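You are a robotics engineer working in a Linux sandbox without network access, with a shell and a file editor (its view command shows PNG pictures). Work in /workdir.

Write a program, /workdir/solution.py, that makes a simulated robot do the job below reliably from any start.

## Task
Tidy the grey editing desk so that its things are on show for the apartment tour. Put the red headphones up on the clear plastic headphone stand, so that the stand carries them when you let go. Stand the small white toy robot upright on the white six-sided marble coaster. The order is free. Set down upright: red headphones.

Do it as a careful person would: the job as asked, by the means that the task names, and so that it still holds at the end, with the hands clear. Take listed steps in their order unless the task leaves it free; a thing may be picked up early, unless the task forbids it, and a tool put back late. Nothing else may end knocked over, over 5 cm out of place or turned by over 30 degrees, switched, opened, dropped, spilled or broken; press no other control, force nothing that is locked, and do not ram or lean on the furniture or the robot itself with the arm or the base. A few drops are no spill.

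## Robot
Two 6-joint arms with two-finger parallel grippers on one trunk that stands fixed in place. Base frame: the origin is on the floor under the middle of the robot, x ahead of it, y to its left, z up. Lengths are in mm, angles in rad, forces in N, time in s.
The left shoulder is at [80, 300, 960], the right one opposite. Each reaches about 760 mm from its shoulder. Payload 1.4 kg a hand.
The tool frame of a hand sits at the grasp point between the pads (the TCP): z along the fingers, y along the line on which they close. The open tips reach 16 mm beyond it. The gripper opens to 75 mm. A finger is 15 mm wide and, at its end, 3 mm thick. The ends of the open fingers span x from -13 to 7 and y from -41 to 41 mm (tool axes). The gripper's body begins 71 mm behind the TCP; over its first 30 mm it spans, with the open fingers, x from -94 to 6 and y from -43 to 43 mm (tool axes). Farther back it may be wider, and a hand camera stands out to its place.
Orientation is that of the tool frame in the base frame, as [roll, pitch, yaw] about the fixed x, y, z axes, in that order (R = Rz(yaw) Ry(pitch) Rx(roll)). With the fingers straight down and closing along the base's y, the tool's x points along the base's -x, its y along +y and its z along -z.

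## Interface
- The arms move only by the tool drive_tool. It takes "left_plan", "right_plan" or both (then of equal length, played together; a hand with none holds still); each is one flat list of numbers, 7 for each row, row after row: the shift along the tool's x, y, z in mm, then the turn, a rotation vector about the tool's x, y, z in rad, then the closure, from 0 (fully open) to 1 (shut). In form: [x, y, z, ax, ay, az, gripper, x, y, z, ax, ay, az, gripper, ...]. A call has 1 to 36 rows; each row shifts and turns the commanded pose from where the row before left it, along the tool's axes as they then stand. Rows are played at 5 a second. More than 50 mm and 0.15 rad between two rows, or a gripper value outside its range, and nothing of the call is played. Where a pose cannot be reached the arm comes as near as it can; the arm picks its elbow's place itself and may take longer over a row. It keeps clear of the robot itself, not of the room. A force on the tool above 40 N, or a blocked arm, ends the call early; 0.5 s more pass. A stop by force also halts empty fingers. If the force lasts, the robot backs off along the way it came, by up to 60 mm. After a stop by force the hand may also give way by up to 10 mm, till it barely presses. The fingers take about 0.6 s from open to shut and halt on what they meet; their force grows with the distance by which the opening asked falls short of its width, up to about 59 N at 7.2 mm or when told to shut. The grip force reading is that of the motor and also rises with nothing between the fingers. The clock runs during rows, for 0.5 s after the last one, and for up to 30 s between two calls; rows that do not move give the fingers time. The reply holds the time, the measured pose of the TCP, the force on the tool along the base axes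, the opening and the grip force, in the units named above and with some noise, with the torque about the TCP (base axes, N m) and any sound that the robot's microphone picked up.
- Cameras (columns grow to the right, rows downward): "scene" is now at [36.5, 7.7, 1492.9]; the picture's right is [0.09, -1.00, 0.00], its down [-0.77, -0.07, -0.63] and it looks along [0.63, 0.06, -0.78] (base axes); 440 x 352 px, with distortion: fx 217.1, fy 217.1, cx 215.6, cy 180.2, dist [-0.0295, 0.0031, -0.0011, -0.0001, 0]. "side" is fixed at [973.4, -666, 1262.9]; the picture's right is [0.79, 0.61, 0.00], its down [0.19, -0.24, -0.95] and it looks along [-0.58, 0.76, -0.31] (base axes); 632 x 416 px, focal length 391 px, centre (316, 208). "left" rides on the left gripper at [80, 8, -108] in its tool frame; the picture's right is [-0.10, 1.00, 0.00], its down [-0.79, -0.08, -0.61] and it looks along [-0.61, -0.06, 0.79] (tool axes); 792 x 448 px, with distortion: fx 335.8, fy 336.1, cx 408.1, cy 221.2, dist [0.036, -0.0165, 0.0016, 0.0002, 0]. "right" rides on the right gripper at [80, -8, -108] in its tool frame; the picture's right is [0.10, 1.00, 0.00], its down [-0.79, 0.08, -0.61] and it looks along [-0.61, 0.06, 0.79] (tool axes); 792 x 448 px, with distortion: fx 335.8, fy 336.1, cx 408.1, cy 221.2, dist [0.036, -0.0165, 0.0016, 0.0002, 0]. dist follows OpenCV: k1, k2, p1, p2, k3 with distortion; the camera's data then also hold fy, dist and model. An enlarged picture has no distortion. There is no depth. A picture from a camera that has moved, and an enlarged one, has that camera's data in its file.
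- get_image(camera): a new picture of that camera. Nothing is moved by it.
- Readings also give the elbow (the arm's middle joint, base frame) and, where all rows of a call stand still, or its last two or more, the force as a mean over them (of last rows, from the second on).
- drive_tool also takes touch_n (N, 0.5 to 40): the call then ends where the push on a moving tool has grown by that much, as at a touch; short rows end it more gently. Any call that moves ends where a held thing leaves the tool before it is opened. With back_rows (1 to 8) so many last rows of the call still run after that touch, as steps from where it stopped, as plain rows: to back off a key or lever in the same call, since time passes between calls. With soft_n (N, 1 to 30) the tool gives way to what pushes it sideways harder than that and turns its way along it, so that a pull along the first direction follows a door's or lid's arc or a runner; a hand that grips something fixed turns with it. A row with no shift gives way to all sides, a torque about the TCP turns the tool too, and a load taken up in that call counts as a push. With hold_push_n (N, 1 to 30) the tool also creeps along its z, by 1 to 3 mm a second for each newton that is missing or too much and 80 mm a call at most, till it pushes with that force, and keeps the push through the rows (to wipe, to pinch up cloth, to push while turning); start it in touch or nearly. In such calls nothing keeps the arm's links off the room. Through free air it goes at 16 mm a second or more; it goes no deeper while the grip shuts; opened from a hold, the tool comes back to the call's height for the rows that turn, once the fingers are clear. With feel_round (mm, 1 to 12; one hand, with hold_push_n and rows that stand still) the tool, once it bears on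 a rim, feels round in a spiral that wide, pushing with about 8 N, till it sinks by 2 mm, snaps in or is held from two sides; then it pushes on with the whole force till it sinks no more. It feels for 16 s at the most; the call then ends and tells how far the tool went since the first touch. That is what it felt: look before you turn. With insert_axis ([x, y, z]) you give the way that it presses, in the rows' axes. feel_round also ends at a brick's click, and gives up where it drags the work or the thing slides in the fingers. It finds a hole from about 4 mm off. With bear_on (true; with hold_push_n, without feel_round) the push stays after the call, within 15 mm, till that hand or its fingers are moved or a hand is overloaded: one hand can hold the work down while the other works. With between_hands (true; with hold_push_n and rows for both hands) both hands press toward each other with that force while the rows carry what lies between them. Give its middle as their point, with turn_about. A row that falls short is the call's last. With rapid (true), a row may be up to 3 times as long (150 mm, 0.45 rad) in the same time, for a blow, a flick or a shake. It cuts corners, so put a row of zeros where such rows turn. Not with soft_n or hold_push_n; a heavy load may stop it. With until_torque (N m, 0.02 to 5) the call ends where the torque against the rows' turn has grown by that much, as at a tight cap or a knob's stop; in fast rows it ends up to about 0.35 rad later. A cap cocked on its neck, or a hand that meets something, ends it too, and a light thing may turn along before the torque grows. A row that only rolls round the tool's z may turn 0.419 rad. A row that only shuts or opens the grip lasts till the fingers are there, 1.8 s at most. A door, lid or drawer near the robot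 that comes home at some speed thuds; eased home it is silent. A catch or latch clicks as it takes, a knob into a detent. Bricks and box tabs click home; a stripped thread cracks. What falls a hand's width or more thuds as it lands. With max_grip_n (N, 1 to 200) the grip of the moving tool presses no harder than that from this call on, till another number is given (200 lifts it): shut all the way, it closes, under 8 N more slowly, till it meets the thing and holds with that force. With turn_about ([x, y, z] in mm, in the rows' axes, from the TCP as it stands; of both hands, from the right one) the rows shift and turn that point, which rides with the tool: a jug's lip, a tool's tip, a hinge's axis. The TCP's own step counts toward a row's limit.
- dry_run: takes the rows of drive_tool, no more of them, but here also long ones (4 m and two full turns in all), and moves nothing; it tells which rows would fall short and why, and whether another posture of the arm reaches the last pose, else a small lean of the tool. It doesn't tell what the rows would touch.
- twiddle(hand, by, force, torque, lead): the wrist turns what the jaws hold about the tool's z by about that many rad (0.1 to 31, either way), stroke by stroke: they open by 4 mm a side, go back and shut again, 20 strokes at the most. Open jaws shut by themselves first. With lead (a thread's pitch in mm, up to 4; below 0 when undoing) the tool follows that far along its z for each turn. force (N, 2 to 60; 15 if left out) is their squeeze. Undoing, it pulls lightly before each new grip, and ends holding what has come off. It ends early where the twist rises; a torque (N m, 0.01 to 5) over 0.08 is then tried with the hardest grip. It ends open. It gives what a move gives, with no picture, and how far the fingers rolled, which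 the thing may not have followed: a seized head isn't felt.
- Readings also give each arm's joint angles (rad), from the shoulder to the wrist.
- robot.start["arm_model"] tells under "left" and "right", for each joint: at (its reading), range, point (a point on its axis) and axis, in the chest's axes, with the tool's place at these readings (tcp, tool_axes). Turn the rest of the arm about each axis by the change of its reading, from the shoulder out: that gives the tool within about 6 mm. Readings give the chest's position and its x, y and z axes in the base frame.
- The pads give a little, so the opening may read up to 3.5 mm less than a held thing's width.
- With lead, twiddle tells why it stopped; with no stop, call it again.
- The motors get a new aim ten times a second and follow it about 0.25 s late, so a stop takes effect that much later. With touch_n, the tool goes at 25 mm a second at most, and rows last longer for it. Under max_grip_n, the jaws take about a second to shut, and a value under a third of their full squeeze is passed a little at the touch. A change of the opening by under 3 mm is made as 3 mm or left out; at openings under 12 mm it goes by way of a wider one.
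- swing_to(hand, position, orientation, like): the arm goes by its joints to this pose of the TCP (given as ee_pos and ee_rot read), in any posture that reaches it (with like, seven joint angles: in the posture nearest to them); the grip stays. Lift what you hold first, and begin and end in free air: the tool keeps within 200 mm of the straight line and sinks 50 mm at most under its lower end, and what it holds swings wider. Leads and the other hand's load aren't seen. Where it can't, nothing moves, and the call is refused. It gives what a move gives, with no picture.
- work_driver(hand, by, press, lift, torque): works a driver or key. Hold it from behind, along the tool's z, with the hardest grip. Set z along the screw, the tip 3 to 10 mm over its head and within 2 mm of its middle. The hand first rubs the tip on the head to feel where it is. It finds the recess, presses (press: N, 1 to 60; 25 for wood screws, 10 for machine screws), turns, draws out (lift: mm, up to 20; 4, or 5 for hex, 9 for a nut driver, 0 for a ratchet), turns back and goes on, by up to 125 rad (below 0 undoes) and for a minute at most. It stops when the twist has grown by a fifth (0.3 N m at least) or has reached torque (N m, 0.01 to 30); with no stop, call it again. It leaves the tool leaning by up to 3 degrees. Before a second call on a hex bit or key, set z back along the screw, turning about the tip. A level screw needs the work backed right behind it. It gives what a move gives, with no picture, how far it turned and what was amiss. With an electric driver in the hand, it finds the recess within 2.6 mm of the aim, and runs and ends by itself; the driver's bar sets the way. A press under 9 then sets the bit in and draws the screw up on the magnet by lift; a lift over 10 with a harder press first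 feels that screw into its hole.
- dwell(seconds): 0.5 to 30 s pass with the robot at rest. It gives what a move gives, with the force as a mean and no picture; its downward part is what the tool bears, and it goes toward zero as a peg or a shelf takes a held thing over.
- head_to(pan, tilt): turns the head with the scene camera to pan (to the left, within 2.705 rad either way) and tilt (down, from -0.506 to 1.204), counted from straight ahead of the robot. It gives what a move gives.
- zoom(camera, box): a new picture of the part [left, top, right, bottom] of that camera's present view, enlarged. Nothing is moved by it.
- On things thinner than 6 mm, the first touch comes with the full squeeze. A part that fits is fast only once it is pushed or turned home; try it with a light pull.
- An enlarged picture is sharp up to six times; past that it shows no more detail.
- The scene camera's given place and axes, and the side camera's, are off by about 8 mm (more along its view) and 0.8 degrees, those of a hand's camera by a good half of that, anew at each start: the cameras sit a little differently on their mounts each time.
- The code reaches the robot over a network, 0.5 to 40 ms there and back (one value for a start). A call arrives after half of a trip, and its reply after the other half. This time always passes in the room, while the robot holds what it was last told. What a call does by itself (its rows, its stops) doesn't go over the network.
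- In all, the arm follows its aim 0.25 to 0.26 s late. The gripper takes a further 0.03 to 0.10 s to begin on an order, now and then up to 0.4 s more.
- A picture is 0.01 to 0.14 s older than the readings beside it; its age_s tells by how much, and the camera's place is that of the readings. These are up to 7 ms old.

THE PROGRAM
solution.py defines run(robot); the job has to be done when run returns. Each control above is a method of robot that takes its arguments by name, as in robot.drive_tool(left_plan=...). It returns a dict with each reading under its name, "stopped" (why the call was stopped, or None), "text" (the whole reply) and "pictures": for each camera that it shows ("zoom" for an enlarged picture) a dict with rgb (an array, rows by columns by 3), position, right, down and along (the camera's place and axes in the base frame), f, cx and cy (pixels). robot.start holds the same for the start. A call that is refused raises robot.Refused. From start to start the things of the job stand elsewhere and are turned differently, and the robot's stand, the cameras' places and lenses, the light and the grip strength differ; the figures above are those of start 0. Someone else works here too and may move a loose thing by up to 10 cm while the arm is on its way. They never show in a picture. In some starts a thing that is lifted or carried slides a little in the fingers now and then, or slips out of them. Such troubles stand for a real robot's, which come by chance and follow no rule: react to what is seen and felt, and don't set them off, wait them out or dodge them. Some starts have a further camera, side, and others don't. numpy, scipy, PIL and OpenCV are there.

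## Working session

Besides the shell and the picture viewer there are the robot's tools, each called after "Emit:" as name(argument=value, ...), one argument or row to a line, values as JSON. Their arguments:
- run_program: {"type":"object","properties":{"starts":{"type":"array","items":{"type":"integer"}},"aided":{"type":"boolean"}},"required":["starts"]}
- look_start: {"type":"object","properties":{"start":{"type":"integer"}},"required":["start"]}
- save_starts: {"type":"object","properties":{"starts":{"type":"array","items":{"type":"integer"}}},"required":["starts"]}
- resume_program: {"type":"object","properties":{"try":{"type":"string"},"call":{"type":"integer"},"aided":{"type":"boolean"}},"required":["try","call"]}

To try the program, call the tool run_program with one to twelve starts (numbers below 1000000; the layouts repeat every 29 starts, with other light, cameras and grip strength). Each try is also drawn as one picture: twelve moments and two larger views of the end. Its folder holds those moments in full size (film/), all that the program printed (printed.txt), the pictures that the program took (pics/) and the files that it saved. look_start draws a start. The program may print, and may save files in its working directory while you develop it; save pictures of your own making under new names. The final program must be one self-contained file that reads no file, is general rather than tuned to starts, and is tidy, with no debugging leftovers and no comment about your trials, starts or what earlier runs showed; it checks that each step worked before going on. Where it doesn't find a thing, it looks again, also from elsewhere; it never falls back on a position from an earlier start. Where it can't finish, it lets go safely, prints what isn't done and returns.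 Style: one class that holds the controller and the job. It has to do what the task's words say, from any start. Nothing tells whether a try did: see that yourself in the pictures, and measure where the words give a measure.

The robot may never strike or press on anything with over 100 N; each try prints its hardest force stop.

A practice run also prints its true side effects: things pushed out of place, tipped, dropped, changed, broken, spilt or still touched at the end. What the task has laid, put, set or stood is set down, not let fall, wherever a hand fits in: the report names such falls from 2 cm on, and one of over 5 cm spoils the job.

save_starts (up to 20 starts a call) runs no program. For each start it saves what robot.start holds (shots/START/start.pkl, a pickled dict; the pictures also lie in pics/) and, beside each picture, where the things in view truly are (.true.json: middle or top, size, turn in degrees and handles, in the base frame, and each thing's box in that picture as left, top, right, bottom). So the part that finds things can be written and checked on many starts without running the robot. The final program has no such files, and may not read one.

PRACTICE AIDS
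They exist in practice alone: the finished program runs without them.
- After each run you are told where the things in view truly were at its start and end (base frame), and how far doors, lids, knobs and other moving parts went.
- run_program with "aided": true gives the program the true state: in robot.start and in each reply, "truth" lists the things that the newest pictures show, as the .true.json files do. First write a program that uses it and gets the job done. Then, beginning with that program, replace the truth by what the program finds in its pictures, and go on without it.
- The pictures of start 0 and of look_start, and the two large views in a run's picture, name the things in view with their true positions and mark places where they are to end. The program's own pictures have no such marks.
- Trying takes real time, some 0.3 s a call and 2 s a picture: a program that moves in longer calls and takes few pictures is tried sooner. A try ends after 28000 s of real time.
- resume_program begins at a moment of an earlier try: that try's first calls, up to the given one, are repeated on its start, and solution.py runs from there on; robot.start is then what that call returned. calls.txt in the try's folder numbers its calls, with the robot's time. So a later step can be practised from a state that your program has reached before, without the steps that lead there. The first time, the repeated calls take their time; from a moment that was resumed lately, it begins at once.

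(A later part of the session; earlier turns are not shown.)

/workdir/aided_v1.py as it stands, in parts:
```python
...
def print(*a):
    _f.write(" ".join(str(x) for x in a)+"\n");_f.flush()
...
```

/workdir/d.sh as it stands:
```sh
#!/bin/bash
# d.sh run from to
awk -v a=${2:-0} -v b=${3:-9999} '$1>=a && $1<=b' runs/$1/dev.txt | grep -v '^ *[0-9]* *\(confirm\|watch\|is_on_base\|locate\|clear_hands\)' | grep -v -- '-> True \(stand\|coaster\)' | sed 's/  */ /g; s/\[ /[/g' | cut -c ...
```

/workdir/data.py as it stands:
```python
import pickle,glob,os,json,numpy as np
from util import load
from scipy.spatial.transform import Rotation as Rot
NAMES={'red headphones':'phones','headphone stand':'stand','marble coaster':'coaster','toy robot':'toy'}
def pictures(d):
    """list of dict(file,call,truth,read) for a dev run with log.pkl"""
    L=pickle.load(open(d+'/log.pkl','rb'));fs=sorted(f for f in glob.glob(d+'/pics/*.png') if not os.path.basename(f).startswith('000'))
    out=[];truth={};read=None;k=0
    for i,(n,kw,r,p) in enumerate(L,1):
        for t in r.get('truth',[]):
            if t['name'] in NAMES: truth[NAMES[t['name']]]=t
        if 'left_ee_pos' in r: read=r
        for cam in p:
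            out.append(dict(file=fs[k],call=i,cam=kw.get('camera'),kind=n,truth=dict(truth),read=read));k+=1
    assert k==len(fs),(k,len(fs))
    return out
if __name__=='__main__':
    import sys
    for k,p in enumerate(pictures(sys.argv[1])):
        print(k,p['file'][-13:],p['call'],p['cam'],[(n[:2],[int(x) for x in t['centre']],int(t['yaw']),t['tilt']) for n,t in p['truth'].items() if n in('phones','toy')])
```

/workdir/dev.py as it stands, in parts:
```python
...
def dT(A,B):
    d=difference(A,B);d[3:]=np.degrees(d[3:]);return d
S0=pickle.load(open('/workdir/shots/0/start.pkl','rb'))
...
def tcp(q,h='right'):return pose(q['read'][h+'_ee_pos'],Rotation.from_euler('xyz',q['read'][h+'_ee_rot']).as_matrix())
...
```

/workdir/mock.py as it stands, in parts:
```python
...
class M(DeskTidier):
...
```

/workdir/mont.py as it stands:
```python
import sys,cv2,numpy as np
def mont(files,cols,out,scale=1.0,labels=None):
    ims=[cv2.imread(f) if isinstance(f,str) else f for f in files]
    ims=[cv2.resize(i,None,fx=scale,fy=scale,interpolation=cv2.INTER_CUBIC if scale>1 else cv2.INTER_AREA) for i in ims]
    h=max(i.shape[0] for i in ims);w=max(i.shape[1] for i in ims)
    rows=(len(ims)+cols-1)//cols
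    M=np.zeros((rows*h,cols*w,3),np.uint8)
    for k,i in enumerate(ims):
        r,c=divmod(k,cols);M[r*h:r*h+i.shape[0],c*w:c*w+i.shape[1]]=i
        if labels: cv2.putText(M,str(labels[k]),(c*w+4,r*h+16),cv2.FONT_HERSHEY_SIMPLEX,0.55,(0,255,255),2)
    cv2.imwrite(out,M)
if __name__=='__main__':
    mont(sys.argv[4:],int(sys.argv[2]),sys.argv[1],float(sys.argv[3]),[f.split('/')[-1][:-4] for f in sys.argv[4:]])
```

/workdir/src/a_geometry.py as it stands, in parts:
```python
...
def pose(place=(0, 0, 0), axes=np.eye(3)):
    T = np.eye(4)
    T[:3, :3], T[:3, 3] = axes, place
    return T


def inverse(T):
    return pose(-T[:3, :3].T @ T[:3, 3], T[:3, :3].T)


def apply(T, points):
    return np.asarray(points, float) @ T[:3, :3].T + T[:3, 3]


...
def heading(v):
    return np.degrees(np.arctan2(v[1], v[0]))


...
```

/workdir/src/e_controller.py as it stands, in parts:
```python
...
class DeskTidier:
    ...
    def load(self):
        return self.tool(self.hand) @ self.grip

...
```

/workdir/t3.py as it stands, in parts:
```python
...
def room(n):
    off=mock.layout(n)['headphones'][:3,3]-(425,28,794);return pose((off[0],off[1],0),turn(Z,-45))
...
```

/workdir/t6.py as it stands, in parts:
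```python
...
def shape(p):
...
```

View /workdir/runs/015_start201/film.png

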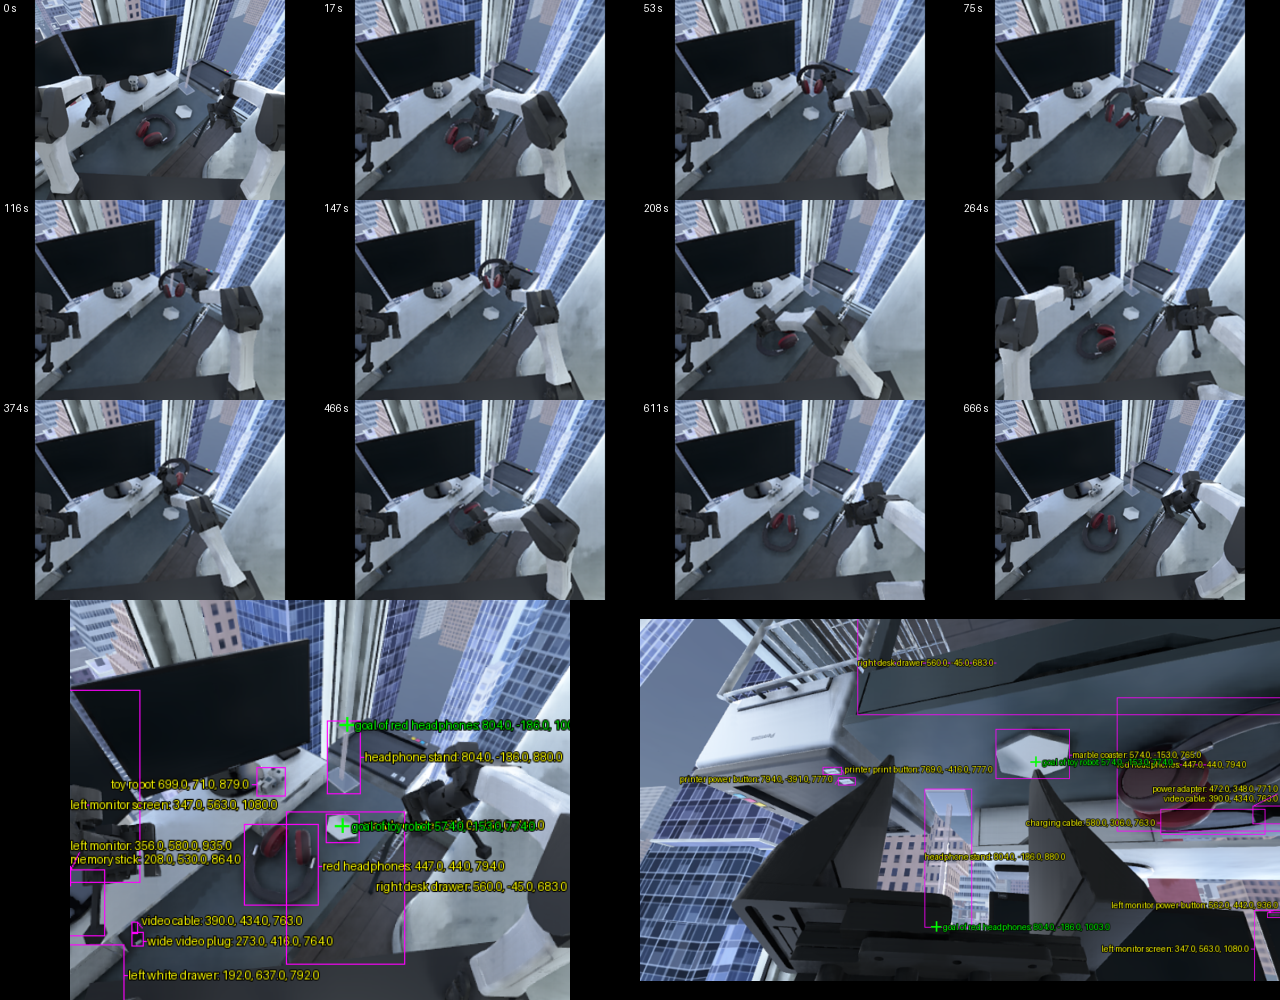

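```bash
cd /workdir; ./d.sh 015_start201 0 75 190
```

```text
 0 survey headphones
 1 drive left 9 t=2 [330. 329.4 980.1] F [4.2, -1.1, 2.9] gap 74.9 
 2 drive right 9 t=5 [334.7 -295.3 969.7] F [2.2, -0.3, 2.7] gap 74.9 
 4 search room 25 0.67 [3.8 -3.1 -4.9] yaw -44 tilt 0.3 1.2s
 5 search stand 54 0.81 [802.5 -184.5 880.9] yaw 33 tilt 0.7 0.7s
 7 search coaster 18 0.96 [574.8 -149.4 766. ] yaw 40 tilt 0.4 0.3s
 9 search headphones 180 0.73 [427.2 30. 794.8] yaw 44 tilt 101.5 2.0s
 10 -> True headphones [427.1 30.1 796.2] yaw 44 tilt 101.1
 11 search toy 72 0.76 [676.6 174.4 916.9] yaw -93 tilt 0.7 0.7s
 12 search toy 24 0.77 [678.5 174.9 915.3] yaw -93 tilt 1.6 0.3s
 12 -> True toy [678.5 174.9 915.3] yaw -93 tilt 1.7
 12 -> False off [-311.5 148.2 -222.6]
 12 plan headphones
 12 -> right g3 stop None
 12 pick headphones right
 12 travel right
 13 drive right 11 t=14 [362.4 -53.8 915.4] F [-6.1, -5.2, -2.6] gap 74.9 
 14 sight right headphones 42 45
 15 search fingers 4 0.70 [-0.7 -4.7 1.6] yaw 0 tilt 0.3 0.1s
 15 search headphones 15 0.63 [424.2 35.4 798.6] yaw 46 tilt 100.9 0.6s
 15 -> [427.1 30.1 795. ] yaw 46 tilt 101.0 bias [4.4 -4.1 -1.9] lean [0.9 0.4 -0.1] mount 0.70
 16 drive right 6 t=17 [394.9 -61.5 860.7] F [-0.7, 0.5, 1.3] gap 74.9 
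 16 sight right headphones 15 15
 17 search fingers 4 0.69 [-0.9 -4.2 1.9] yaw 0 tilt 0.2 0.1s
 17 search headphones 15 0.58 [429. 27.5 794.3] yaw 45 tilt 100.9 0.5s
 17 -> [427.1 30.1 795. ] yaw 45 tilt 101.0 bias [2.7 -1.4 -1. ] lean [1. 0.5 -0.1] mount 0.70
 18 drive right 4 t=19 [399.4 -63. 823.6] F [-0.3, 1.6, 2.0] gap 74.9 
 18 sight right headphones 12 10
 19 search fingers 4 0.69 [-0.9 -4.4 1.8] yaw 0 tilt 0.2 0.1s
 19 search headphones 15 0.53 [426.7 30.3 794.3] yaw 45 tilt 101.4 0.5s
 19 -> [427.1 30.1 795. ] yaw 45 tilt 101.0 bias [3. -1.5 -0.2] lean [1.1 0.2 -0.1] mount 0.70
 20 drive right 4 t=21 [402.9 -63.9 785. ] F [-1.0, -0.1, 1.7] gap 74.9 
 21 drive right 4 t=23 [401.3 -63.6 782.8] F [-0.8, 0.8, 0.9] gap 30.4 
 21 draw_clear
 22 drive right 4 t=25 [389.1 -75. 793.3] F [-2.8, -0.1, -5.9] gap 30.4 load [415.4 19.1 799.8] yaw 45 tilt 101.0 
 23 drive right 3 t=26 [401.2 -67. 811.9] F [-1.0, -0.5, -5.2] gap 30.4 load [427.2 26.9 822.2] yaw 45 tilt 100.0 
 23 carry
 24 search headphones 17 0.73 [432. 22.9 821.2] yaw 40 tilt 100.0 0.4s
 24 -> 12.2
 25 drive right 7 t=28 [483.7 -120.9 856.4] F [-1.1, 1.1, -3.0] gap 30.4 load [495.8 -26.2 859.4] yaw 52 tilt 75.5 
 26 search headphones 17 0.77 [491.7 -22.7 857.4] yaw 53 tilt 74.9 0.4s
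 26 -> 2.9
 27 drive right 6 t=31 [552.9 -169.6 895.7] F [1.9, 0.8, -4.6] gap 30.4 load [549.1 -72.2 881.1] yaw 66 tilt 51.1 
 28 search headphones 17 0.72 [547.6 -69.1 879.7] yaw 67 tilt 49.0 0.3s
 28 -> 5.1
 29 drive right 6 t=33 [628.5 -214. 938.4] F [-8.1, -1.7, 0.2] gap 30.4 load [624.2 -119.7 900. ] yaw 77 tilt 23.6 
 30 search headphones 17 0.70 [622.5 -117.3 901.3] yaw 77 tilt 26.4 0.4s
 30 -> 7.0
 31 drive right 7 t=35 [704.8 -255.7 980. ] F [-8.2, 0.0, 0.9] gap 30.4 load [707.4 -169. 923. ] yaw 86 tilt 1.0 
 32 search headphones 17 0.72 [706. -166.2 922.9] yaw 87 tilt 1.2 0.4s
 32 -> 3.9
 32 -> [803.9 -184.7 905.6] yaw 85 tilt 0.0
 32 hang
 33 drive right 4 t=37 [730.3 -267.1 994. ] F [-7.2, -0.9, -1.3] gap 30.4 load [735.3 -177.7 936.9] yaw 86 tilt 0.5 
 34 search headphones 17 0.73 [734. -177.3 938. ] yaw 86 tilt 0.8 0.4s
 34 -> 1.0
 35 drive right 3 t=38 [754.5 -269.7 989.5] F [-9.3, -0.9, 0.8] gap 30.4 load [758.5 -180. 933.4] yaw 85 tilt 0.2 
 36 search headphones 17 0.72 [758.2 -180. 933.5] yaw 85 tilt 0.4 0.3s
 36 -> 0.4
 37 drive right 3 t=40 [776.7 -276. 990. ] F [-8.0, -0.7, -1.8] gap 30.4 load [781.5 -186.4 934. ] yaw 85 tilt 0.2 
 38 search headphones 17 0.71 [781.8 -188.7 933. ] yaw 85 tilt 0.1 0.4s
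 38 -> 1.3
 39 drive right 1 t=41 [776.7 -274. 990.2] F [-2.9, -1.1, -1.7] gap 30.4 load [781.5 -186.7 933.2] yaw 85 tilt 0.1 
 40 search headphones 17 0.70 [780.7 -188.6 934. ] yaw 84 tilt 0.2 0.3s
 40 -> 1.1
 41 drive right 1 t=42 [776.9 -273.6 990.3] F [-3.2, -1.7, -0.6] gap 30.4 load [780.9 -188.2 934.1] yaw 84 tilt 0.2 
 42 search headphones 17 0.71 [782. -188.7 933. ] yaw 85 tilt 0.1 0.4s
 42 -> 0.8
 43 drive right 1 t=44 [776.4 -272.4 990.3] F [5.2, -1.7, -0.8] gap 30.4 load [781.7 -187.7 932.8] yaw 84 tilt 0.1 
 44 search headphones 17 0.71 [781.8 -188.5 933.1] yaw 84 tilt 0.2 0.4s
 44 -> 0.5
 45 drive right 1 t=45 [775.5 -272.2 990.3] F [4.1, -3.0, -1.9] gap 30.4 load [781.4 -188.4 933.1] yaw 84 tilt 0.4 
 46 search headphones 17 0.71 [781.9 -188.6 932.7] yaw 84 tilt 0.4 0.3s
 46 -> 0.3
 47 drive right 1 t=46 [774.6 -271.7 990.5] F [11.5, -1.4, -5.5] gap 30.4 load [780.7 -188. 933. ] yaw 84 tilt 0.3 
 48 search headphones 17 0.72 [780.1 -188.6 932.6] yaw 84 tilt 0.3 0.4s
 48 -> 0.5
 49 drive right 1 t=47 [774.7 -271.2 989.6] F [-2.2, -2.7, -2.6] gap 30.4 load [779.9 -188.1 931.7] yaw 84 tilt 0.0 
 50 search headphones 17 0.72 [780.3 -188.7 932.4] yaw 84 tilt 0.1 0.4s
 50 -> 0.5
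 50 XX hang the headphones don't line up with the stand
 50 draw_clear
 51 drive right 1 t=48 [774.7 -271.4 990. ] F [-0.7, -2.5, -3.9] gap 30.4 load [780.3 -188.9 932.7] yaw 84 tilt 0.1 
 52 drive right 14 t=52 [677.7 -235.3 982.4] F [8.3, -0.1, -5.3] gap 30.4 load [673.5 -153.4 924.1] yaw 89 tilt 2.8 
 52 carry
 53 search headphones 17 0.72 [674.8 -150.2 922.1] yaw 89 tilt 3.7 0.4s
 53 -> 2.2
 54 drive right 2 t=53 [691.9 -259. 1003.1] F [-8.9, -0.9, 1.8] gap 30.4 load [698.4 -172.5 945.1] yaw 86 tilt 0.9 
 55 search headphones 17 0.71 [696.3 -169.2 947.5] yaw 86 tilt 1.3 0.4s
 55 -> 2.3
 55 -> [805.8 -185.6 904.9] yaw 85 tilt 0.0
 55 hang
 56 drive right 5 t=55 [728.5 -270.1 989.8] F [-10.8, -0.5, 0.5] gap 30.4 load [734.7 -180.2 934.5] yaw 85 tilt 0.9 
 57 search headphones 17 0.73 [733.7 -179.9 935.7] yaw 85 tilt 1.3 0.4s
 57 -> 0.9
 58 drive right 4 t=57 [757.4 -272.1 988.3] F [-8.3, 0.4, -1.3] gap 30.4 load [761.5 -182.1 933.7] yaw 85 tilt 0.5 
 59 search headphones 17 0.72 [758.8 -181.7 933.8] yaw 86 tilt 0.8 0.4s
 59 -> 3.2
 60 drive right 3 t=58 [777.3 -275.3 989.7] F [-11.5, -0.1, -0.6] gap 30.4 load [779.1 -185.6 934.1] yaw 85 tilt 0.0 
 61 search headphones 17 0.72 [780.3 -188.9 933.6] yaw 85 tilt 0.1 0.3s
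 61 -> 1.8
 62 drive right 1 t=60 [777.2 -274.5 988.9] F [-14.1, -2.5, 0.9] gap 30.4 load [781. -188.4 932.4] yaw 85 tilt 0.2 
 63 search headphones 17 0.72 [780.6 -188.9 932.4] yaw 85 tilt 0.3 0.4s
 63 -> 0.3
 64 drive right 1 t=61 [776.7 -273.5 989.5] F [-2.1, -2.2, -1.1] gap 30.4 load [780.9 -187.9 932.9] yaw 84 tilt 0.3 
 65 search headphones 17 0.71 [780.1 -188.7 932.8] yaw 84 tilt 0.2 0.4s
 65 -> 0.8
 66 drive right 1 t=62 [776.6 -272.5 989.2] F [-9.3, -2.1, 0.0] gap 30.4 load [780. -187.8 932.4] yaw 84 tilt 0.2 
 67 search headphones 17 0.71 [781.9 -188.8 931.8] yaw 84 tilt 0.3 0.4s
 67 -> 1.1
 68 drive right 1 t=63 [777. -271.9 989.8] F [-3.5, -3.1, -2.2] gap 30.4 load [782.2 -188.2 932.4] yaw 84 tilt 0.3 
 69 search headphones 17 0.71 [781.9 -188.7 931.9] yaw 84 tilt 0.4 0.3s
 69 -> 0.4
 70 drive right 1 t=64 [776.5 -271.7 990.6] F [8.9, -1.4, -3.0] gap 30.4 load [781.7 -188.5 932.7] yaw 84 tilt 0.4 
 71 search headphones 17 0.72 [780.6 -188.4 932.9] yaw 84 tilt 0.4 0.4s
 71 -> 0.6
 72 drive right 1 t=65 [776.6 -271.3 990.3] F [1.9, -2.4, -2.0] gap 30.4 load [780.5 -188. 932.5] yaw 84 tilt 0.4 
 73 search headphones 17 0.70 [781.1 -188.4 932.4] yaw 84 tilt 0.5 0.4s
 73 -> 0.4
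 73 XX hang the headphones don't line up with the stand
 73 put_aside
 73 draw_clear
 74 drive right 1 t=66 [776.6 -271.3 990.5] F [1.1, -1.4, -2.4] gap 30.4 load [781.1 -188.4 932.6] yaw 84 tilt 0.5 
 75 drive right 14 t=70 [678.8 -235.2 984. ] F [6.4, 0.4, -5.9] gap 30.4 load [675. -151.9 926.6] yaw 89 tilt 1.4 
 75 carry
```

```bash
cd /workdir; awk '$1>=32 && $1<=51' runs/015_start201/dev.txt | grep -- "True stand\|False stand" | sed 's/  */ /g'; python - <<'P'
import pickle,numpy as np
np.set_printoptions(precision=2,suppress=True,linewidth=200)
L=pickle.load(open('/workdir/runs/015_start201/log.pkl','rb'))
for i in range(32,51):
    c,k,r,p=L[i]
    if c=='drive_tool':print(i+1,np.array(k['right_plan']).reshape(-1,7).sum(0)[:6]*(1,1,1,57,57,57),r['right_ee_pos'],np.degrees(r['right_ee_rot']),r['right_joint angles'])
P
ls runs/015_start201/pics | head -30
```

```text
 32 -> True stand [ 805.3 -184.7 879.9] yaw 33 tilt 0.4
 34 -> True stand [ 804.3 -184.5 880. ] yaw 33 tilt 0.5
 36 -> True stand [ 804.3 -184.5 880.5] yaw 34 tilt 0.3
 38 -> True stand [ 804.1 -184.8 880.9] yaw 33 tilt 0.5
 40 -> True stand [ 804.2 -184.8 880.8] yaw 33 tilt 0.5
 42 -> True stand [ 804.1 -184.9 881. ] yaw 33 tilt 0.5
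 44 -> True stand [ 804.3 -185.1 880.8] yaw 33 tilt 0.5
 46 -> True stand [ 804.3 -185.1 880.9] yaw 33 tilt 0.4
 48 -> True stand [ 804.4 -185.1 880.9] yaw 33 tilt 0.5
 50 -> True stand [ 804.3 -185.1 880.9] yaw 33 tilt 0.5
33 [  4.18 -12.8   27.04   2.12  -0.35  -0.46] [727.3, -265.6, 994.2] [-55.52  62.4  -58.38] [0.103, 0.902, 0.0, 1.564, -1.162, 1.667, -0.433]
35 [13.49  1.72 21.9   0.35  1.01 -0.21] [751.5, -268.2, 989.7] [-56.72  62.62 -59.99] [0.096, 0.986, 0.0, 1.403, -1.075, 1.669, -0.433]
37 [ 7.35  0.6  19.92  0.09  0.44 -0.05] [773.7, -274.5, 990.2] [-57.01  62.68 -61.02] [0.084, 1.065, 0.0, 1.237, -0.984, 1.669, -0.435]
39 [-3.71  4.78 -1.66 -0.46 -0.24  0.02] [773.7, -272.5, 990.4] [-57.01  62.68 -60.79] [0.087, 1.065, 0.0, 1.237, -0.984, 1.669, -0.433]
41 [-2.39  5.32 -0.34 -0.7  -0.14 -0.01] [773.9, -272.1, 990.5] [-57.01  62.68 -60.79] [0.087, 1.065, 0.0, 1.236, -0.984, 1.669, -0.435]
43 [-3.69  4.74 -1.44 -0.57 -0.27  0.09] [773.4, -270.9, 990.5] [-57.01  62.51 -60.91] [0.091, 1.065, 0.0, 1.237, -0.988, 1.674, -0.438]
45 [-2.71  4.48 -0.72 -0.82 -0.19  0.35] [772.5, -270.7, 990.5] [-56.67  62.4  -60.79] [0.093, 1.063, 0.0, 1.243, -0.993, 1.677, -0.44]
47 [-2.77  4.38  0.09 -1.18 -0.12  0.49] [771.6, -270.2, 990.7] [-56.89  62.51 -60.91] [0.093, 1.058, 0.0, 1.251, -0.995, 1.677, -0.44]
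49 [-2.57  4.55  1.95 -1.17 -0.23  0.34] [771.7, -269.7, 989.8] [-57.3   62.62 -61.19] [0.093, 1.058, 0.0, 1.251, -0.991, 1.676, -0.438]
51 [-1.35 -0.55  0.48  0.   -0.    0.  ] [771.7, -269.9, 990.2] [-57.35  62.62 -61.31] [0.093, 1.056, 0.0, 1.251, -0.99, 1.676, -0.44]
000_left.json
000_left.png
000_right.json
000_right.png
000_scene.json
000_scene.png
000_side.json
000_side.png
005_scene.json
005_scene.png
006_zoom.json
006_zoom.png
007_zoom.json
007_zoom.png
008_zoom.json
008_zoom.png
009_zoom.json
009_zoom.png
010_zoom.json
010_zoom.png
011_zoom.json
011_zoom.png
012_zoom.json
012_zoom.png
013_zoom.json
013_zoom.png
016_zoom.json
016_zoom.png
017_right.json
017_right.png
```

```bash
cd /workdir; python - <<'P'
from dev import *
def leads(run,a,b,h='right'):
    L=pickle.load(open(f'/workdir/runs/{run}/log.pkl','rb'))
    aim=None
    rd=lambda r:pose(r[h+'_ee_pos'],Rotation.from_euler('xyz',r[h+'_ee_rot']).as_matrix())
    for i,(c,k,r,p) in enumerate(L):
        if aim is None:aim=rd(r) if h=='right' else tcp(dict(read=S0),h)
        if c=='drive_tool' and h+'_plan' in k:
            for row in np.array(k[h+'_plan']).reshape(-1,7):aim=aim@pose(row[:3],Rotation.from_rotvec(row[3:6]).as_matrix())
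            if r['stopped'] or 'out of reach' in r['text']:aim=rd(r)
            if a<=i+1<=b:print(i+1,'read',rd(r)[:3,3],'lead',dT(aim,rd(r)),'F',r[h+'_ft_force'],r[h+'_moment'],r['text'].split('\n')[0][:80])
leads('015_start201',2,73)
P
python - <<'P'
import cv2,numpy as np,glob
fs=sorted(glob.glob('/workdir/runs/015_start201/pics/*_zoom.png'))
print([f[-12:] for f in fs[8:30]])
P
```

```text
2 read [ 334.7 -295.3  969.7] lead [ 0.3  0.3  0.3 -0.2 -0.3 -0. ] F [2.2, -0.3, 2.7] [0.02, 0.07, 0.05] time_s: 4.7
13 read [362.4 -53.8 915.4] lead [-1.1  2.7 -0.8  0.   0.8  0.1] F [-6.1, -5.2, -2.6] [0.0, -0.03, 0.07] time_s: 14.4
16 read [390.5 -57.4 862.6] lead [-0.5 -0.9 -6.  -0.1  0.6  0.3] F [-0.7, 0.5, 1.3] [-0.08, 0.01, -0.07] time_s: 17.1
18 read [396.7 -61.6 824.6] lead [-1.8 -2.3 -5.9 -0.3  0.8  0. ] F [-0.3, 1.6, 2.0] [-0.1, 0.03, -0.03] time_s: 19.1
20 read [399.9 -62.4 785.2] lead [-2.8 -2.1 -5.1 -0.3  0.9 -0. ] F [-1.0, -0.1, 1.7] [-0.06, 0.0, -0.05] time_s: 21.2
21 read [398.3 -62.1 783. ] lead [-1.2 -2.4 -2.9 -0.4  0.5 -0.1] F [-0.8, 0.8, 0.9] [-0.01, 0.03, 0.0] time_s: 23.3
22 read [386.1 -73.5 793.5] lead [10.1  8.8 16.6  2.4 -2.2 -0.1] F [-2.8, -0.1, -5.9] [-0.19, -0.04, -0.01] time_s: 24.7
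23 read [398.2 -65.5 812.1] lead [ 9.2 12.  17.5  3.6 -2.   0.1] F [-1.0, -0.5, -5.2] [-0.31, -0.02, 0.03] time_s: 25.8
25 read [ 480.7 -119.4  856.6] lead [10.3  7.6 17.4  3.  -3.1 -0.2] F [-1.1, 1.1, -3.0] [-0.26, -0.1, -0.05] time_s: 28.4
27 read [ 549.9 -168.1  895.9] lead [11.4  4.7 23.3  2.9 -4.6 -0.3] F [1.9, 0.8, -4.6] [-0.2, -0.12, -0.04] time_s: 30.6
29 read [ 625.5 -212.5  938.6] lead [11.7  1.3 28.5  2.4 -5.7  0.3] F [-8.1, -1.7, 0.2] [-0.26, 0.02, -0.03] time_s: 32.8
31 read [ 701.8 -254.2  980.2] lead [ 1.9 -1.2 31.7  1.3 -5.5  0.2] F [-8.2, 0.0, 0.9] [-0.13, 0.11, -0.06] time_s: 35.1
33 read [ 727.3 -265.6  994.2] lead [ 1.7 -2.8 27.6  1.4 -5.  -0.3] F [-7.2, -0.9, -1.3] [-0.26, -0.05, 0.01] time_s: 36.9
35 read [ 751.5 -268.2  989.7] lead [ 2.6 -4.  27.1  1.5 -4.8 -0.5] F [-9.3, -0.9, 0.8] [-0.22, -0.08, -0.02] time_s: 38.4
37 read [ 773.7 -274.5  990.2] lead [ 1.5 -0.3 26.6  1.5 -4.5  0. ] F [-8.0, -0.7, -1.8] [-0.21, -0.04, 0.19] time_s: 40.0
39 read [ 773.7 -272.5  990.4] lead [-0.5  3.6 27.4  1.4 -4.6  0.3] F [-2.9, -1.1, -1.7] [-0.23, -0.04, 0.14] time_s: 41.1
41 read [ 773.9 -272.1  990.5] lead [-1.   9.  27.4  1.2 -4.4  1. ] F [-3.2, -1.7, -0.6] [-0.18, 0.03, 0.12] time_s: 42.3
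43 read [ 773.4 -270.9  990.5] lead [-2.4 13.6 28.5  1.2 -4.4  1.7] F [5.2, -1.7, -0.8] [-0.19, 0.27, 0.26] time_s: 43.5
45 read [ 772.5 -270.7  990.5] lead [-2.5 18.6 29.   1.3 -4.1  2.8] F [4.1, -3.0, -1.9] [-0.29, 0.04, 0.11] time_s: 44.6
47 read [ 771.6 -270.2  990.7] lead [-1.9 23.1 29.7  1.4 -3.9  4. ] F [11.5, -1.4, -5.5] [-0.26, -0.01, 0.02] time_s: 45.8
49 read [ 771.7 -269.7  989.8] lead [-0.6 27.9 31.8  1.4 -3.8  5.1] F [-2.2, -2.7, -2.6] [-0.28, -0.09, -0.09] time_s: 47.0
51 read [ 771.7 -269.9  990.2] lead [-0.6 28.1 33.   1.4 -3.9  5.2] F [-0.7, -2.5, -3.9] [-0.31, -0.19, -0.18] time_s: 48.1
52 read [ 674.7 -233.8  982.6] lead [-3.2  1.6 40.6  2.4 -6.5  0.3] F [8.3, -0.1, -5.3] [-0.25, 0.13, 0.08] time_s: 51.5
54 read [ 688.9 -257.5 1003.3] lead [-0.7 -3.2 28.7  2.3 -5.6 -0.5] F [-8.9, -0.9, 1.8] [-0.26, 0.14, 0.05] time_s: 52.9
56 read [ 725.5 -268.6  990. ] lead [ 1.5 -2.5 28.1  1.7 -4.9 -0.1] F [-10.8, -0.5, 0.5] [-0.26, -0.07, -0.07] time_s: 54.8
58 read [ 754.4 -270.6  988.5] lead [ 0.8 -1.8 28.2  1.2 -4.9  0.3] F [-8.3, 0.4, -1.3] [-0.2, -0.05, -0.04] time_s: 56.6
60 read [ 774.3 -273.8  989.9] lead [ 1.   0.6 27.6  1.2 -4.9 -0. ] F [-11.5, -0.1, -0.6] [-0.16, -0.11, 0.1] time_s: 58.2
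62 read [ 774.2 -273.   989.1] lead [-0.5  5.6 28.9  1.4 -5.   0.2] F [-14.1, -2.5, 0.9] [-0.19, 0.09, -0.01] time_s: 59.6
64 read [ 773.7 -272.   989.7] lead [-1.  10.1 29.5  1.5 -5.4  1. ] F [-2.1, -2.2, -1.1] [-0.25, 0.17, 0.23] time_s: 60.7
66 read [ 773.6 -271.   989.4] lead [-0.3 14.4 30.8  1.7 -5.4  1.9] F [-9.3, -2.1, 0.0] [-0.23, 0.14, 0.15] time_s: 61.9
68 read [ 774.  -270.4  990. ] lead [-1.8 18.9 31.8  1.9 -5.6  2.8] F [-3.5, -3.1, -2.2] [-0.34, 0.14, 0.03] time_s: 63.1
70 read [ 773.5 -270.2  990.8] lead [-2.2 23.6 32.5  2.2 -5.4  3.9] F [8.9, -1.4, -3.0] [-0.52, 0.11, -0.09] time_s: 64.2
72 read [ 773.6 -269.8  990.5] lead [-1.5 27.8 33.4  2.5 -5.3  4.8] F [1.9, -2.4, -2.0] [-0.43, 0.08, -0.06] time_s: 65.4
['016_zoom.png', '028_zoom.png', '031_zoom.png', '033_zoom.png', '035_zoom.png', '038_zoom.png', '040_zoom.png', '042_zoom.png', '044_zoom.png', '047_zoom.png', '049_zoom.png', '051_zoom.png', '053_zoom.png', '055_zoom.png', '058_zoom.png', '061_zoom.png', '064_zoom.png', '066_zoom.png', '068_zoom.png', '071_zoom.png', '073_zoom.png', '075_zoom.png']
```

```bash
cd /workdir; python - <<'P'
from dev import *
ims=[]
for n,hp in (('035',(734,-177.3,938,86)),('038',(781.8,-188.7,933,85)),('049',(780,-188.6,932.6,84))):
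    f=f'/workdir/runs/015_start201/pics/{n}_zoom.png'
    im=cv2.imread(f);ims.append(cv2.resize((255*(im/255.)**.7).astype(np.uint8),None,fx=1.3,fy=1.3,interpolation=cv2.INTER_CUBIC));print(im.shape)
h=max(i.shape[0] for i in ims)
cv2.imwrite('v/a.png',np.hstack([np.pad(i,((0,h-i.shape[0]),(0,0),(0,0))) for i in ims]))
P
cat runs/015_start201/calls.txt | sed -n 33,42p | cut -c1-150
```

```text
(351, 440, 3)
(351, 440, 3)
(351, 440, 3)
33 36.9 s drive_tool
34 36.9 s zoom
35 38.4 s drive_tool
36 38.5 s zoom
37 40.0 s drive_tool
38 40.0 s zoom
39 41.1 s drive_tool
40 41.2 s zoom
41 42.3 s drive_tool
42 42.3 s zoom
```

View /workdir/v/a.png

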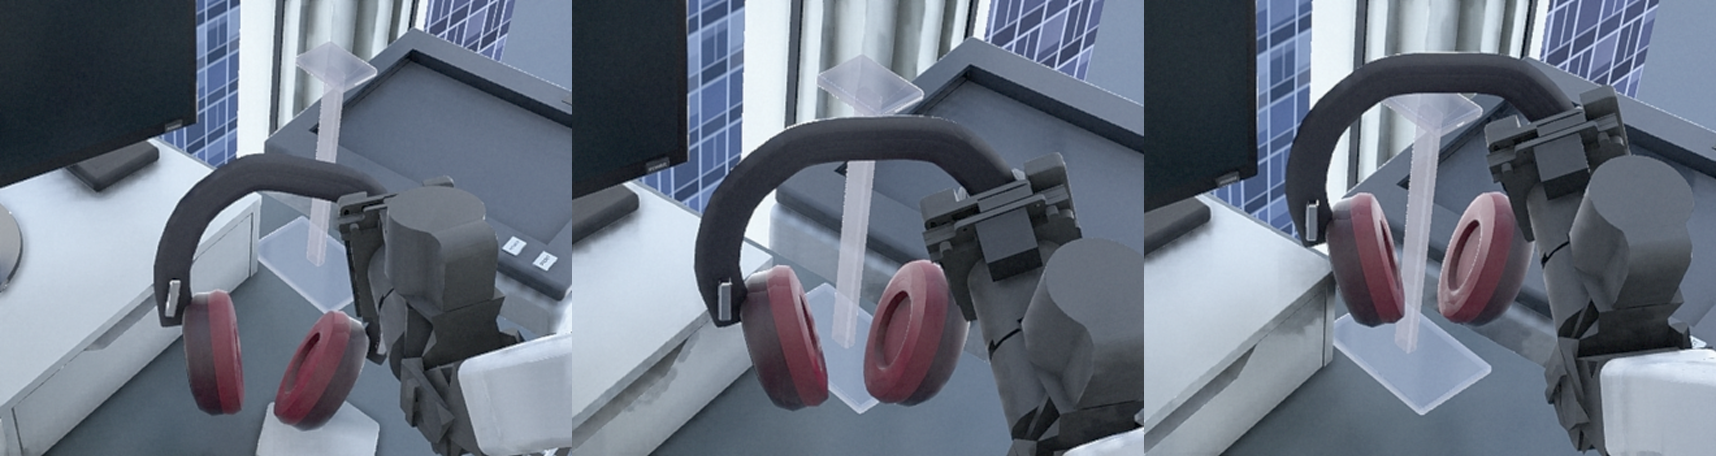

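```bash
cd /workdir; python - <<'P'
from mock import *
for n in range(29):
    m=M(n);s=apply(inverse(m.room),m.things['stand'][:3,3]);c=apply(inverse(m.room),m.things['coaster'][:3,3])
    print(n,m.room[:2,3],'stand',s[:2].round(),'yaw',round(heading(m.things['stand'][:3,0])+45)%180,'riser dist %d'%np.hypot(max(0,s[0]-652),480-s[1]),'coaster',c[:2].round(),'apart %d'%np.linalg.norm((s-c)[:2]))
P
./d.sh 015_start211 40 82 230 | grep -v "search\|-> [0-9]"
```

```text
0 [0. 0.] stand [636. 261.] yaw 74 riser dist 219 coaster [565. 418.] apart 172
1 [35. 35.] stand [619. 265.] yaw 157 riser dist 214 coaster [457. 294.] apart 164
2 [0. 0.] stand [689. 373.] yaw 44 riser dist 112 coaster [513. 403.] apart 177
3 [ 35. -35.] stand [692. 380.] yaw 153 riser dist 107 coaster [525. 272.] apart 198
4 [35. 35.] stand [670. 236.] yaw 150 riser dist 244 coaster [503. 374.] apart 217
5 [70.  0.] stand [687. 334.] yaw 176 riser dist 149 coaster [482. 298.] apart 207
6 [0. 0.] stand [685. 291.] yaw 27 riser dist 192 coaster [518. 392.] apart 195
7 [0. 0.] stand [646. 392.] yaw 94 riser dist 88 coaster [489. 318.] apart 173
8 [0. 0.] stand [672. 237.] yaw 7 riser dist 243 coaster [491. 384.] apart 233
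9 [0. 0.] stand [687. 333.] yaw 107 riser dist 150 coaster [499. 327.] apart 187
10 [0. 0.] stand [705. 342.] yaw 104 riser dist 148 coaster [474. 284.] apart 238
11 [35. 35.] stand [703. 300.] yaw 146 riser dist 187 coaster [513. 313.] apart 189
12 [0. 0.] stand [689. 382.] yaw 9 riser dist 104 coaster [492. 315.] apart 207
13 [0. 0.] stand [680. 326.] yaw 149 riser dist 156 coaster [515. 367.] apart 169
14 [0. 0.] stand [608. 266.] yaw 21 riser dist 214 coaster [541. 411.] apart 159
15 [35. 35.] stand [684. 303.] yaw 90 riser dist 180 coaster [528. 344.] apart 161
16 [0. 0.] stand [668. 399.] yaw 6 riser dist 82 coaster [489. 396.] apart 178
17 [ 35. -35.] stand [651. 366.] yaw 72 riser dist 113 coaster [491. 281.] apart 180
18 [0. 0.] stand [642. 337.] yaw 23 riser dist 143 coaster [488. 344.] apart 154
19 [ 35. -35.] stand [714. 307.] yaw 109 riser dist 183 coaster [547. 385.] apart 184
20 [ 35. -35.] stand [706. 371.] yaw 54 riser dist 121 coaster [534. 322.] apart 179
21 [ 35. -35.] stand [660. 304.] yaw 37 riser dist 176 coaster [468. 304.] apart 192
22 [70.  0.] stand [696. 255.] yaw 136 riser dist 229 coaster [511. 338.] apart 203
23 [35. 35.] stand [710. 259.] yaw 90 riser dist 228 coaster [497. 409.] apart 260
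24 [35. 35.] stand [653. 330.] yaw 34 riser dist 150 coaster [505. 390.] apart 160
25 [ 35. -35.] stand [699. 396.] yaw 33 riser dist 96 coaster [487. 286.] apart 238
26 [0. 0.] stand [680. 259.] yaw 156 riser dist 222 coaster [524. 316.] apart 166
27 [0. 0.] stand [699. 435.] yaw 79 riser dist 65 coaster [514. 298.] apart 230
28 [0. 0.] stand [718. 419.] yaw 111 riser dist 89 coaster [523. 324.] apart 216
 40 drive right 1 t=44 [587.3 -423.3 994.7] F [-3.8, 0.0, -3.9] gap 29.4 load [586.7 -338.4 933.6] yaw 90 tilt 0.3 
 42 drive right 3 t=46 [604.8 -423. 992.6] F [-5.3, 1.1, -1.8] gap 29.4 load [605.2 -338.2 930.9] yaw 89 tilt 0.2 
 44 drive right 2 t=47 [618.1 -422.9 995.7] F [-6.6, 1.1, -2.4] gap 29.4 load [618.7 -339.2 933.8] yaw 90 tilt 0.4 
 46 drive right 2 t=48 [628.3 -423.3 993.7] F [-5.4, 2.4, -1.7] gap 29.4 load [628.1 -339. 933. ] yaw 89 tilt 0.3 
 47 lower 905.467987323245
 48 drive right 1 t=50 [628.6 -423.6 987.2] F [-6.6, 1.1, -0.5] gap 29.4 load [628.7 -340. 925.3] yaw 89 tilt 1.0 
 49 drive right 1 t=50 [629.8 -423.6 982.7] F [-1.7, -0.4, 0.0] gap 29.4 load [630.1 -340. 920.8] yaw 89 tilt 1.0 
 50 drive right 1 t=51 [630.5 -423.7 980.1] F [-3.1, 0.6, 0.2] gap 29.4 load [631.3 -340.3 918. ] yaw 89 tilt 0.5 
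 51 drive right 1 t=52 [630.9 -424. 973. ] F [0.1, 0.6, -0.2] gap 29.4 load [631.6 -340.6 910.9] yaw 89 tilt 0.6 
 52 drive right 1 t=53 [630.2 -423.4 970.6] F [0.1, -0.8, 0.1] gap 29.4 load [631.5 -339.9 908.5] yaw 89 tilt 0.1 
 53 drive right 1 t=53 [631.9 -423.5 970.7] F [-1.5, -0.2, 1.9] gap 29.4 load [633.9 -340.2 908.5] yaw 89 tilt 0.9 
 54 -> True off [1.3 -1.3 3.5]
 54 let_go
 55 drive right 4 t=55 [632.6 -423.2 975.2] F [-0.8, 0.3, -0.8] gap 56.4 
 56 drive right 7 t=57 [561.7 -433.3 974.9] F [5.2, 0.9, -1.0] gap 56.4 
 56 survey headphones
 57 drive right 6 t=59 [519.7 -414.1 987.6] F [-0.8, 2.2, -0.9] gap 74.9 !!! ['the right wrist leant on something, up to 31 N', 'stops so far: 1', 'stopped in row 6 (right hand): the arm was blocked (hand on something outside); th
 57 XX clear_hands the right arm was stopped: stopped in row 6 (right hand): the arm was blocked (hand on something outside); the commanded pose is now the measured one
 57 XX survey the right arm was stopped: stopped in row 6 (right hand): the arm was blocked (hand on something outside); the commanded pose is now the measured one
 57 survey headphones
 58 drive right 6 t=60 [508.8 -406.3 989. ] F [0.4, -0.2, -0.3] gap 74.9 !!! ['the right wrist leant on something, up to 14 N', 'stops so far: 2', 'stopped in row 4 (right hand): the arm was blocked; the commanded pose is now the 
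 58 XX clear_hands the right arm was stopped: stopped in row 4 (right hand): the arm was blocked; the commanded pose is now the measured one
 58 XX survey the right arm was stopped: stopped in row 4 (right hand): the arm was blocked; the commanded pose is now the measured one
 58 survey headphones
 59 drive right 6 t=61 [499.6 -401.6 990.4] F [0.3, 0.2, -0.2] gap 74.9 !!! ['the right wrist leant on something, up to 21 N', 'stops so far: 3', 'stopped in row 4 (right hand): the arm was blocked; the commanded pose is now the m
 59 XX clear_hands the right arm was stopped: stopped in row 4 (right hand): the arm was blocked; the commanded pose is now the measured one
 59 XX survey the right arm was stopped: stopped in row 4 (right hand): the arm was blocked; the commanded pose is now the measured one
 59 survey headphones
 60 drive right 6 t=63 [483.6 -394.1 993.5] F [-0.2, 1.8, 0.4] gap 74.9 !!! ['the right wrist leant on something, up to 14 N', 'stops so far: 4', 'stopped in row 4 (right hand): the arm was blocked; the commanded pose is now the m
 60 XX clear_hands the right arm was stopped: stopped in row 4 (right hand): the arm was blocked; the commanded pose is now the measured one
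 60 XX survey the right arm was stopped: stopped in row 4 (right hand): the arm was blocked; the commanded pose is now the measured one
 60 survey headphones
 61 drive right 6 t=64 [467. -383.5 995.5] F [0.0, 1.1, 0.2] gap 74.9 !!! ['the right wrist leant on something, up to 10 N', 'stops so far: 5', 'stopped in row 4 (right hand): the arm was blocked; the commanded pose is now the mea
 61 XX clear_hands the right arm was stopped: stopped in row 4 (right hand): the arm was blocked; the commanded pose is now the measured one
 61 XX survey the right arm was stopped: stopped in row 4 (right hand): the arm was blocked; the commanded pose is now the measured one
 61 survey headphones
 62 drive right 6 t=66 [437.8 -365. 999. ] F [-0.6, 1.8, -1.2] gap 74.9 !!! ['the right wrist leant on something, up to 20 N', 'stops so far: 6', 'stopped in row 5 (right hand): the arm was blocked (hand on something outside); the
 62 XX clear_hands the right arm was stopped: stopped in row 5 (right hand): the arm was blocked (hand on something outside); the commanded pose is now the measured one
 62 XX survey the right arm was stopped: stopped in row 5 (right hand): the arm was blocked (hand on something outside); the commanded pose is now the measured one
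 62 survey toy
 63 drive right 6 t=67 [418.4 -352.5 1001.2] F [2.4, 0.1, -2.3] gap 74.9 !!! ['the right wrist leant on something, up to 22 N', 'stops so far: 7', 'stopped in row 5 (right hand): the arm was blocked (forearm on something outside);
 63 XX clear_hands the right arm was stopped: stopped in row 5 (right hand): the arm was blocked (forearm on something outside); the commanded pose is now the measured one
 63 XX survey the right arm was stopped: stopped in row 5 (right hand): the arm was blocked (forearm on something outside); the commanded pose is now the measured one
 63 survey toy
 63 travel right
 64 drive right 14 t=70 [319.1 -334.1 972.2] F [-2.8, -1.3, -3.0] gap 74.9 !!! ['stops so far: 7']
 67 -> True headphones [636.7 -337.7 907.3] yaw 88 tilt 0.4
 68 -> True toy [662.6 142.6 915.3] yaw -93 tilt 1.8
 68 -> False off [58. 248.9 95.1]
 68 plan toy
 68 -> left g2 stop None
 68 pick toy left
 68 travel left
 69 drive left 11 t=76 [525.4 149.5 961.5] F [-5.2, 2.8, 0.1] gap 74.9 !!! ['stops so far: 7']
 70 sight left toy 42 45
 71 -> [662.6 142.6 917. ] yaw -94 tilt 0.0 bias [-12.1 -25.6 -6.3] lean [-1.1 1.5 2.5] mount 0.73
 72 drive left 7 t=78 [592.7 146. 969.6] F [-7.1, 1.8, -0.1] gap 74.9 !!! ['stops so far: 7']
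 72 sight left toy 15 15
 73 -> [662.6 142.6 917. ] yaw -93 tilt 0.0 bias [-11.7 -30.5 -7.6] lean [-0.9 1. 2.2] mount 0.73
 74 drive left 3 t=80 [624.9 144.3 962.9] F [-5.5, 0.4, -0.4] gap 74.9 !!! ['stops so far: 7']
 75 drive left 1 t=81 [624. 146.2 958.7] F [-4.3, 0.7, -0.1] gap 74.9 !!! ['stops so far: 7']
 75 sight left toy 12 10
 76 -> [662.6 142.6 917. ] yaw -94 tilt 0.0 bias [-11.1 -31.6 -7.2] lean [-1. 1.5 2.2] mount 0.73
 77 drive left 4 t=83 [656.4 142.4 944.5] F [-5.3, 0.5, 0.4] gap 74.9 !!! ['stops so far: 7']
 78 drive left 1 t=83 [658.5 142.6 942.9] F [-5.9, 0.8, 0.2] gap 74.9 !!! ['stops so far: 7']
 79 drive left 1 t=84 [660.3 142.8 946.4] F [-5.1, 0.2, -0.5] gap 74.9 !!! ['stops so far: 7']
 80 drive left 4 t=87 [660.8 144. 947.2] F [-4.5, 1.3, 0.3] gap 52.5 !!! ['stops so far: 7']
 80 draw_clear
 81 drive left 4 t=88 [651. 146.1 955.1] F [-0.9, -0.7, -2.6] gap 52.5 load [651.5 145. 924.8] yaw -94 tilt 2.6 !!! ['stops so far: 7']
 82 drive left 3 t=89 [650.2 145.9 973.2] F [2.5, -1.1, -2.4] gap 52.5 load [651.6 144.7 943. ] yaw -93 tilt 0.9 !!! ['stops so far: 7']
 82 carry
```

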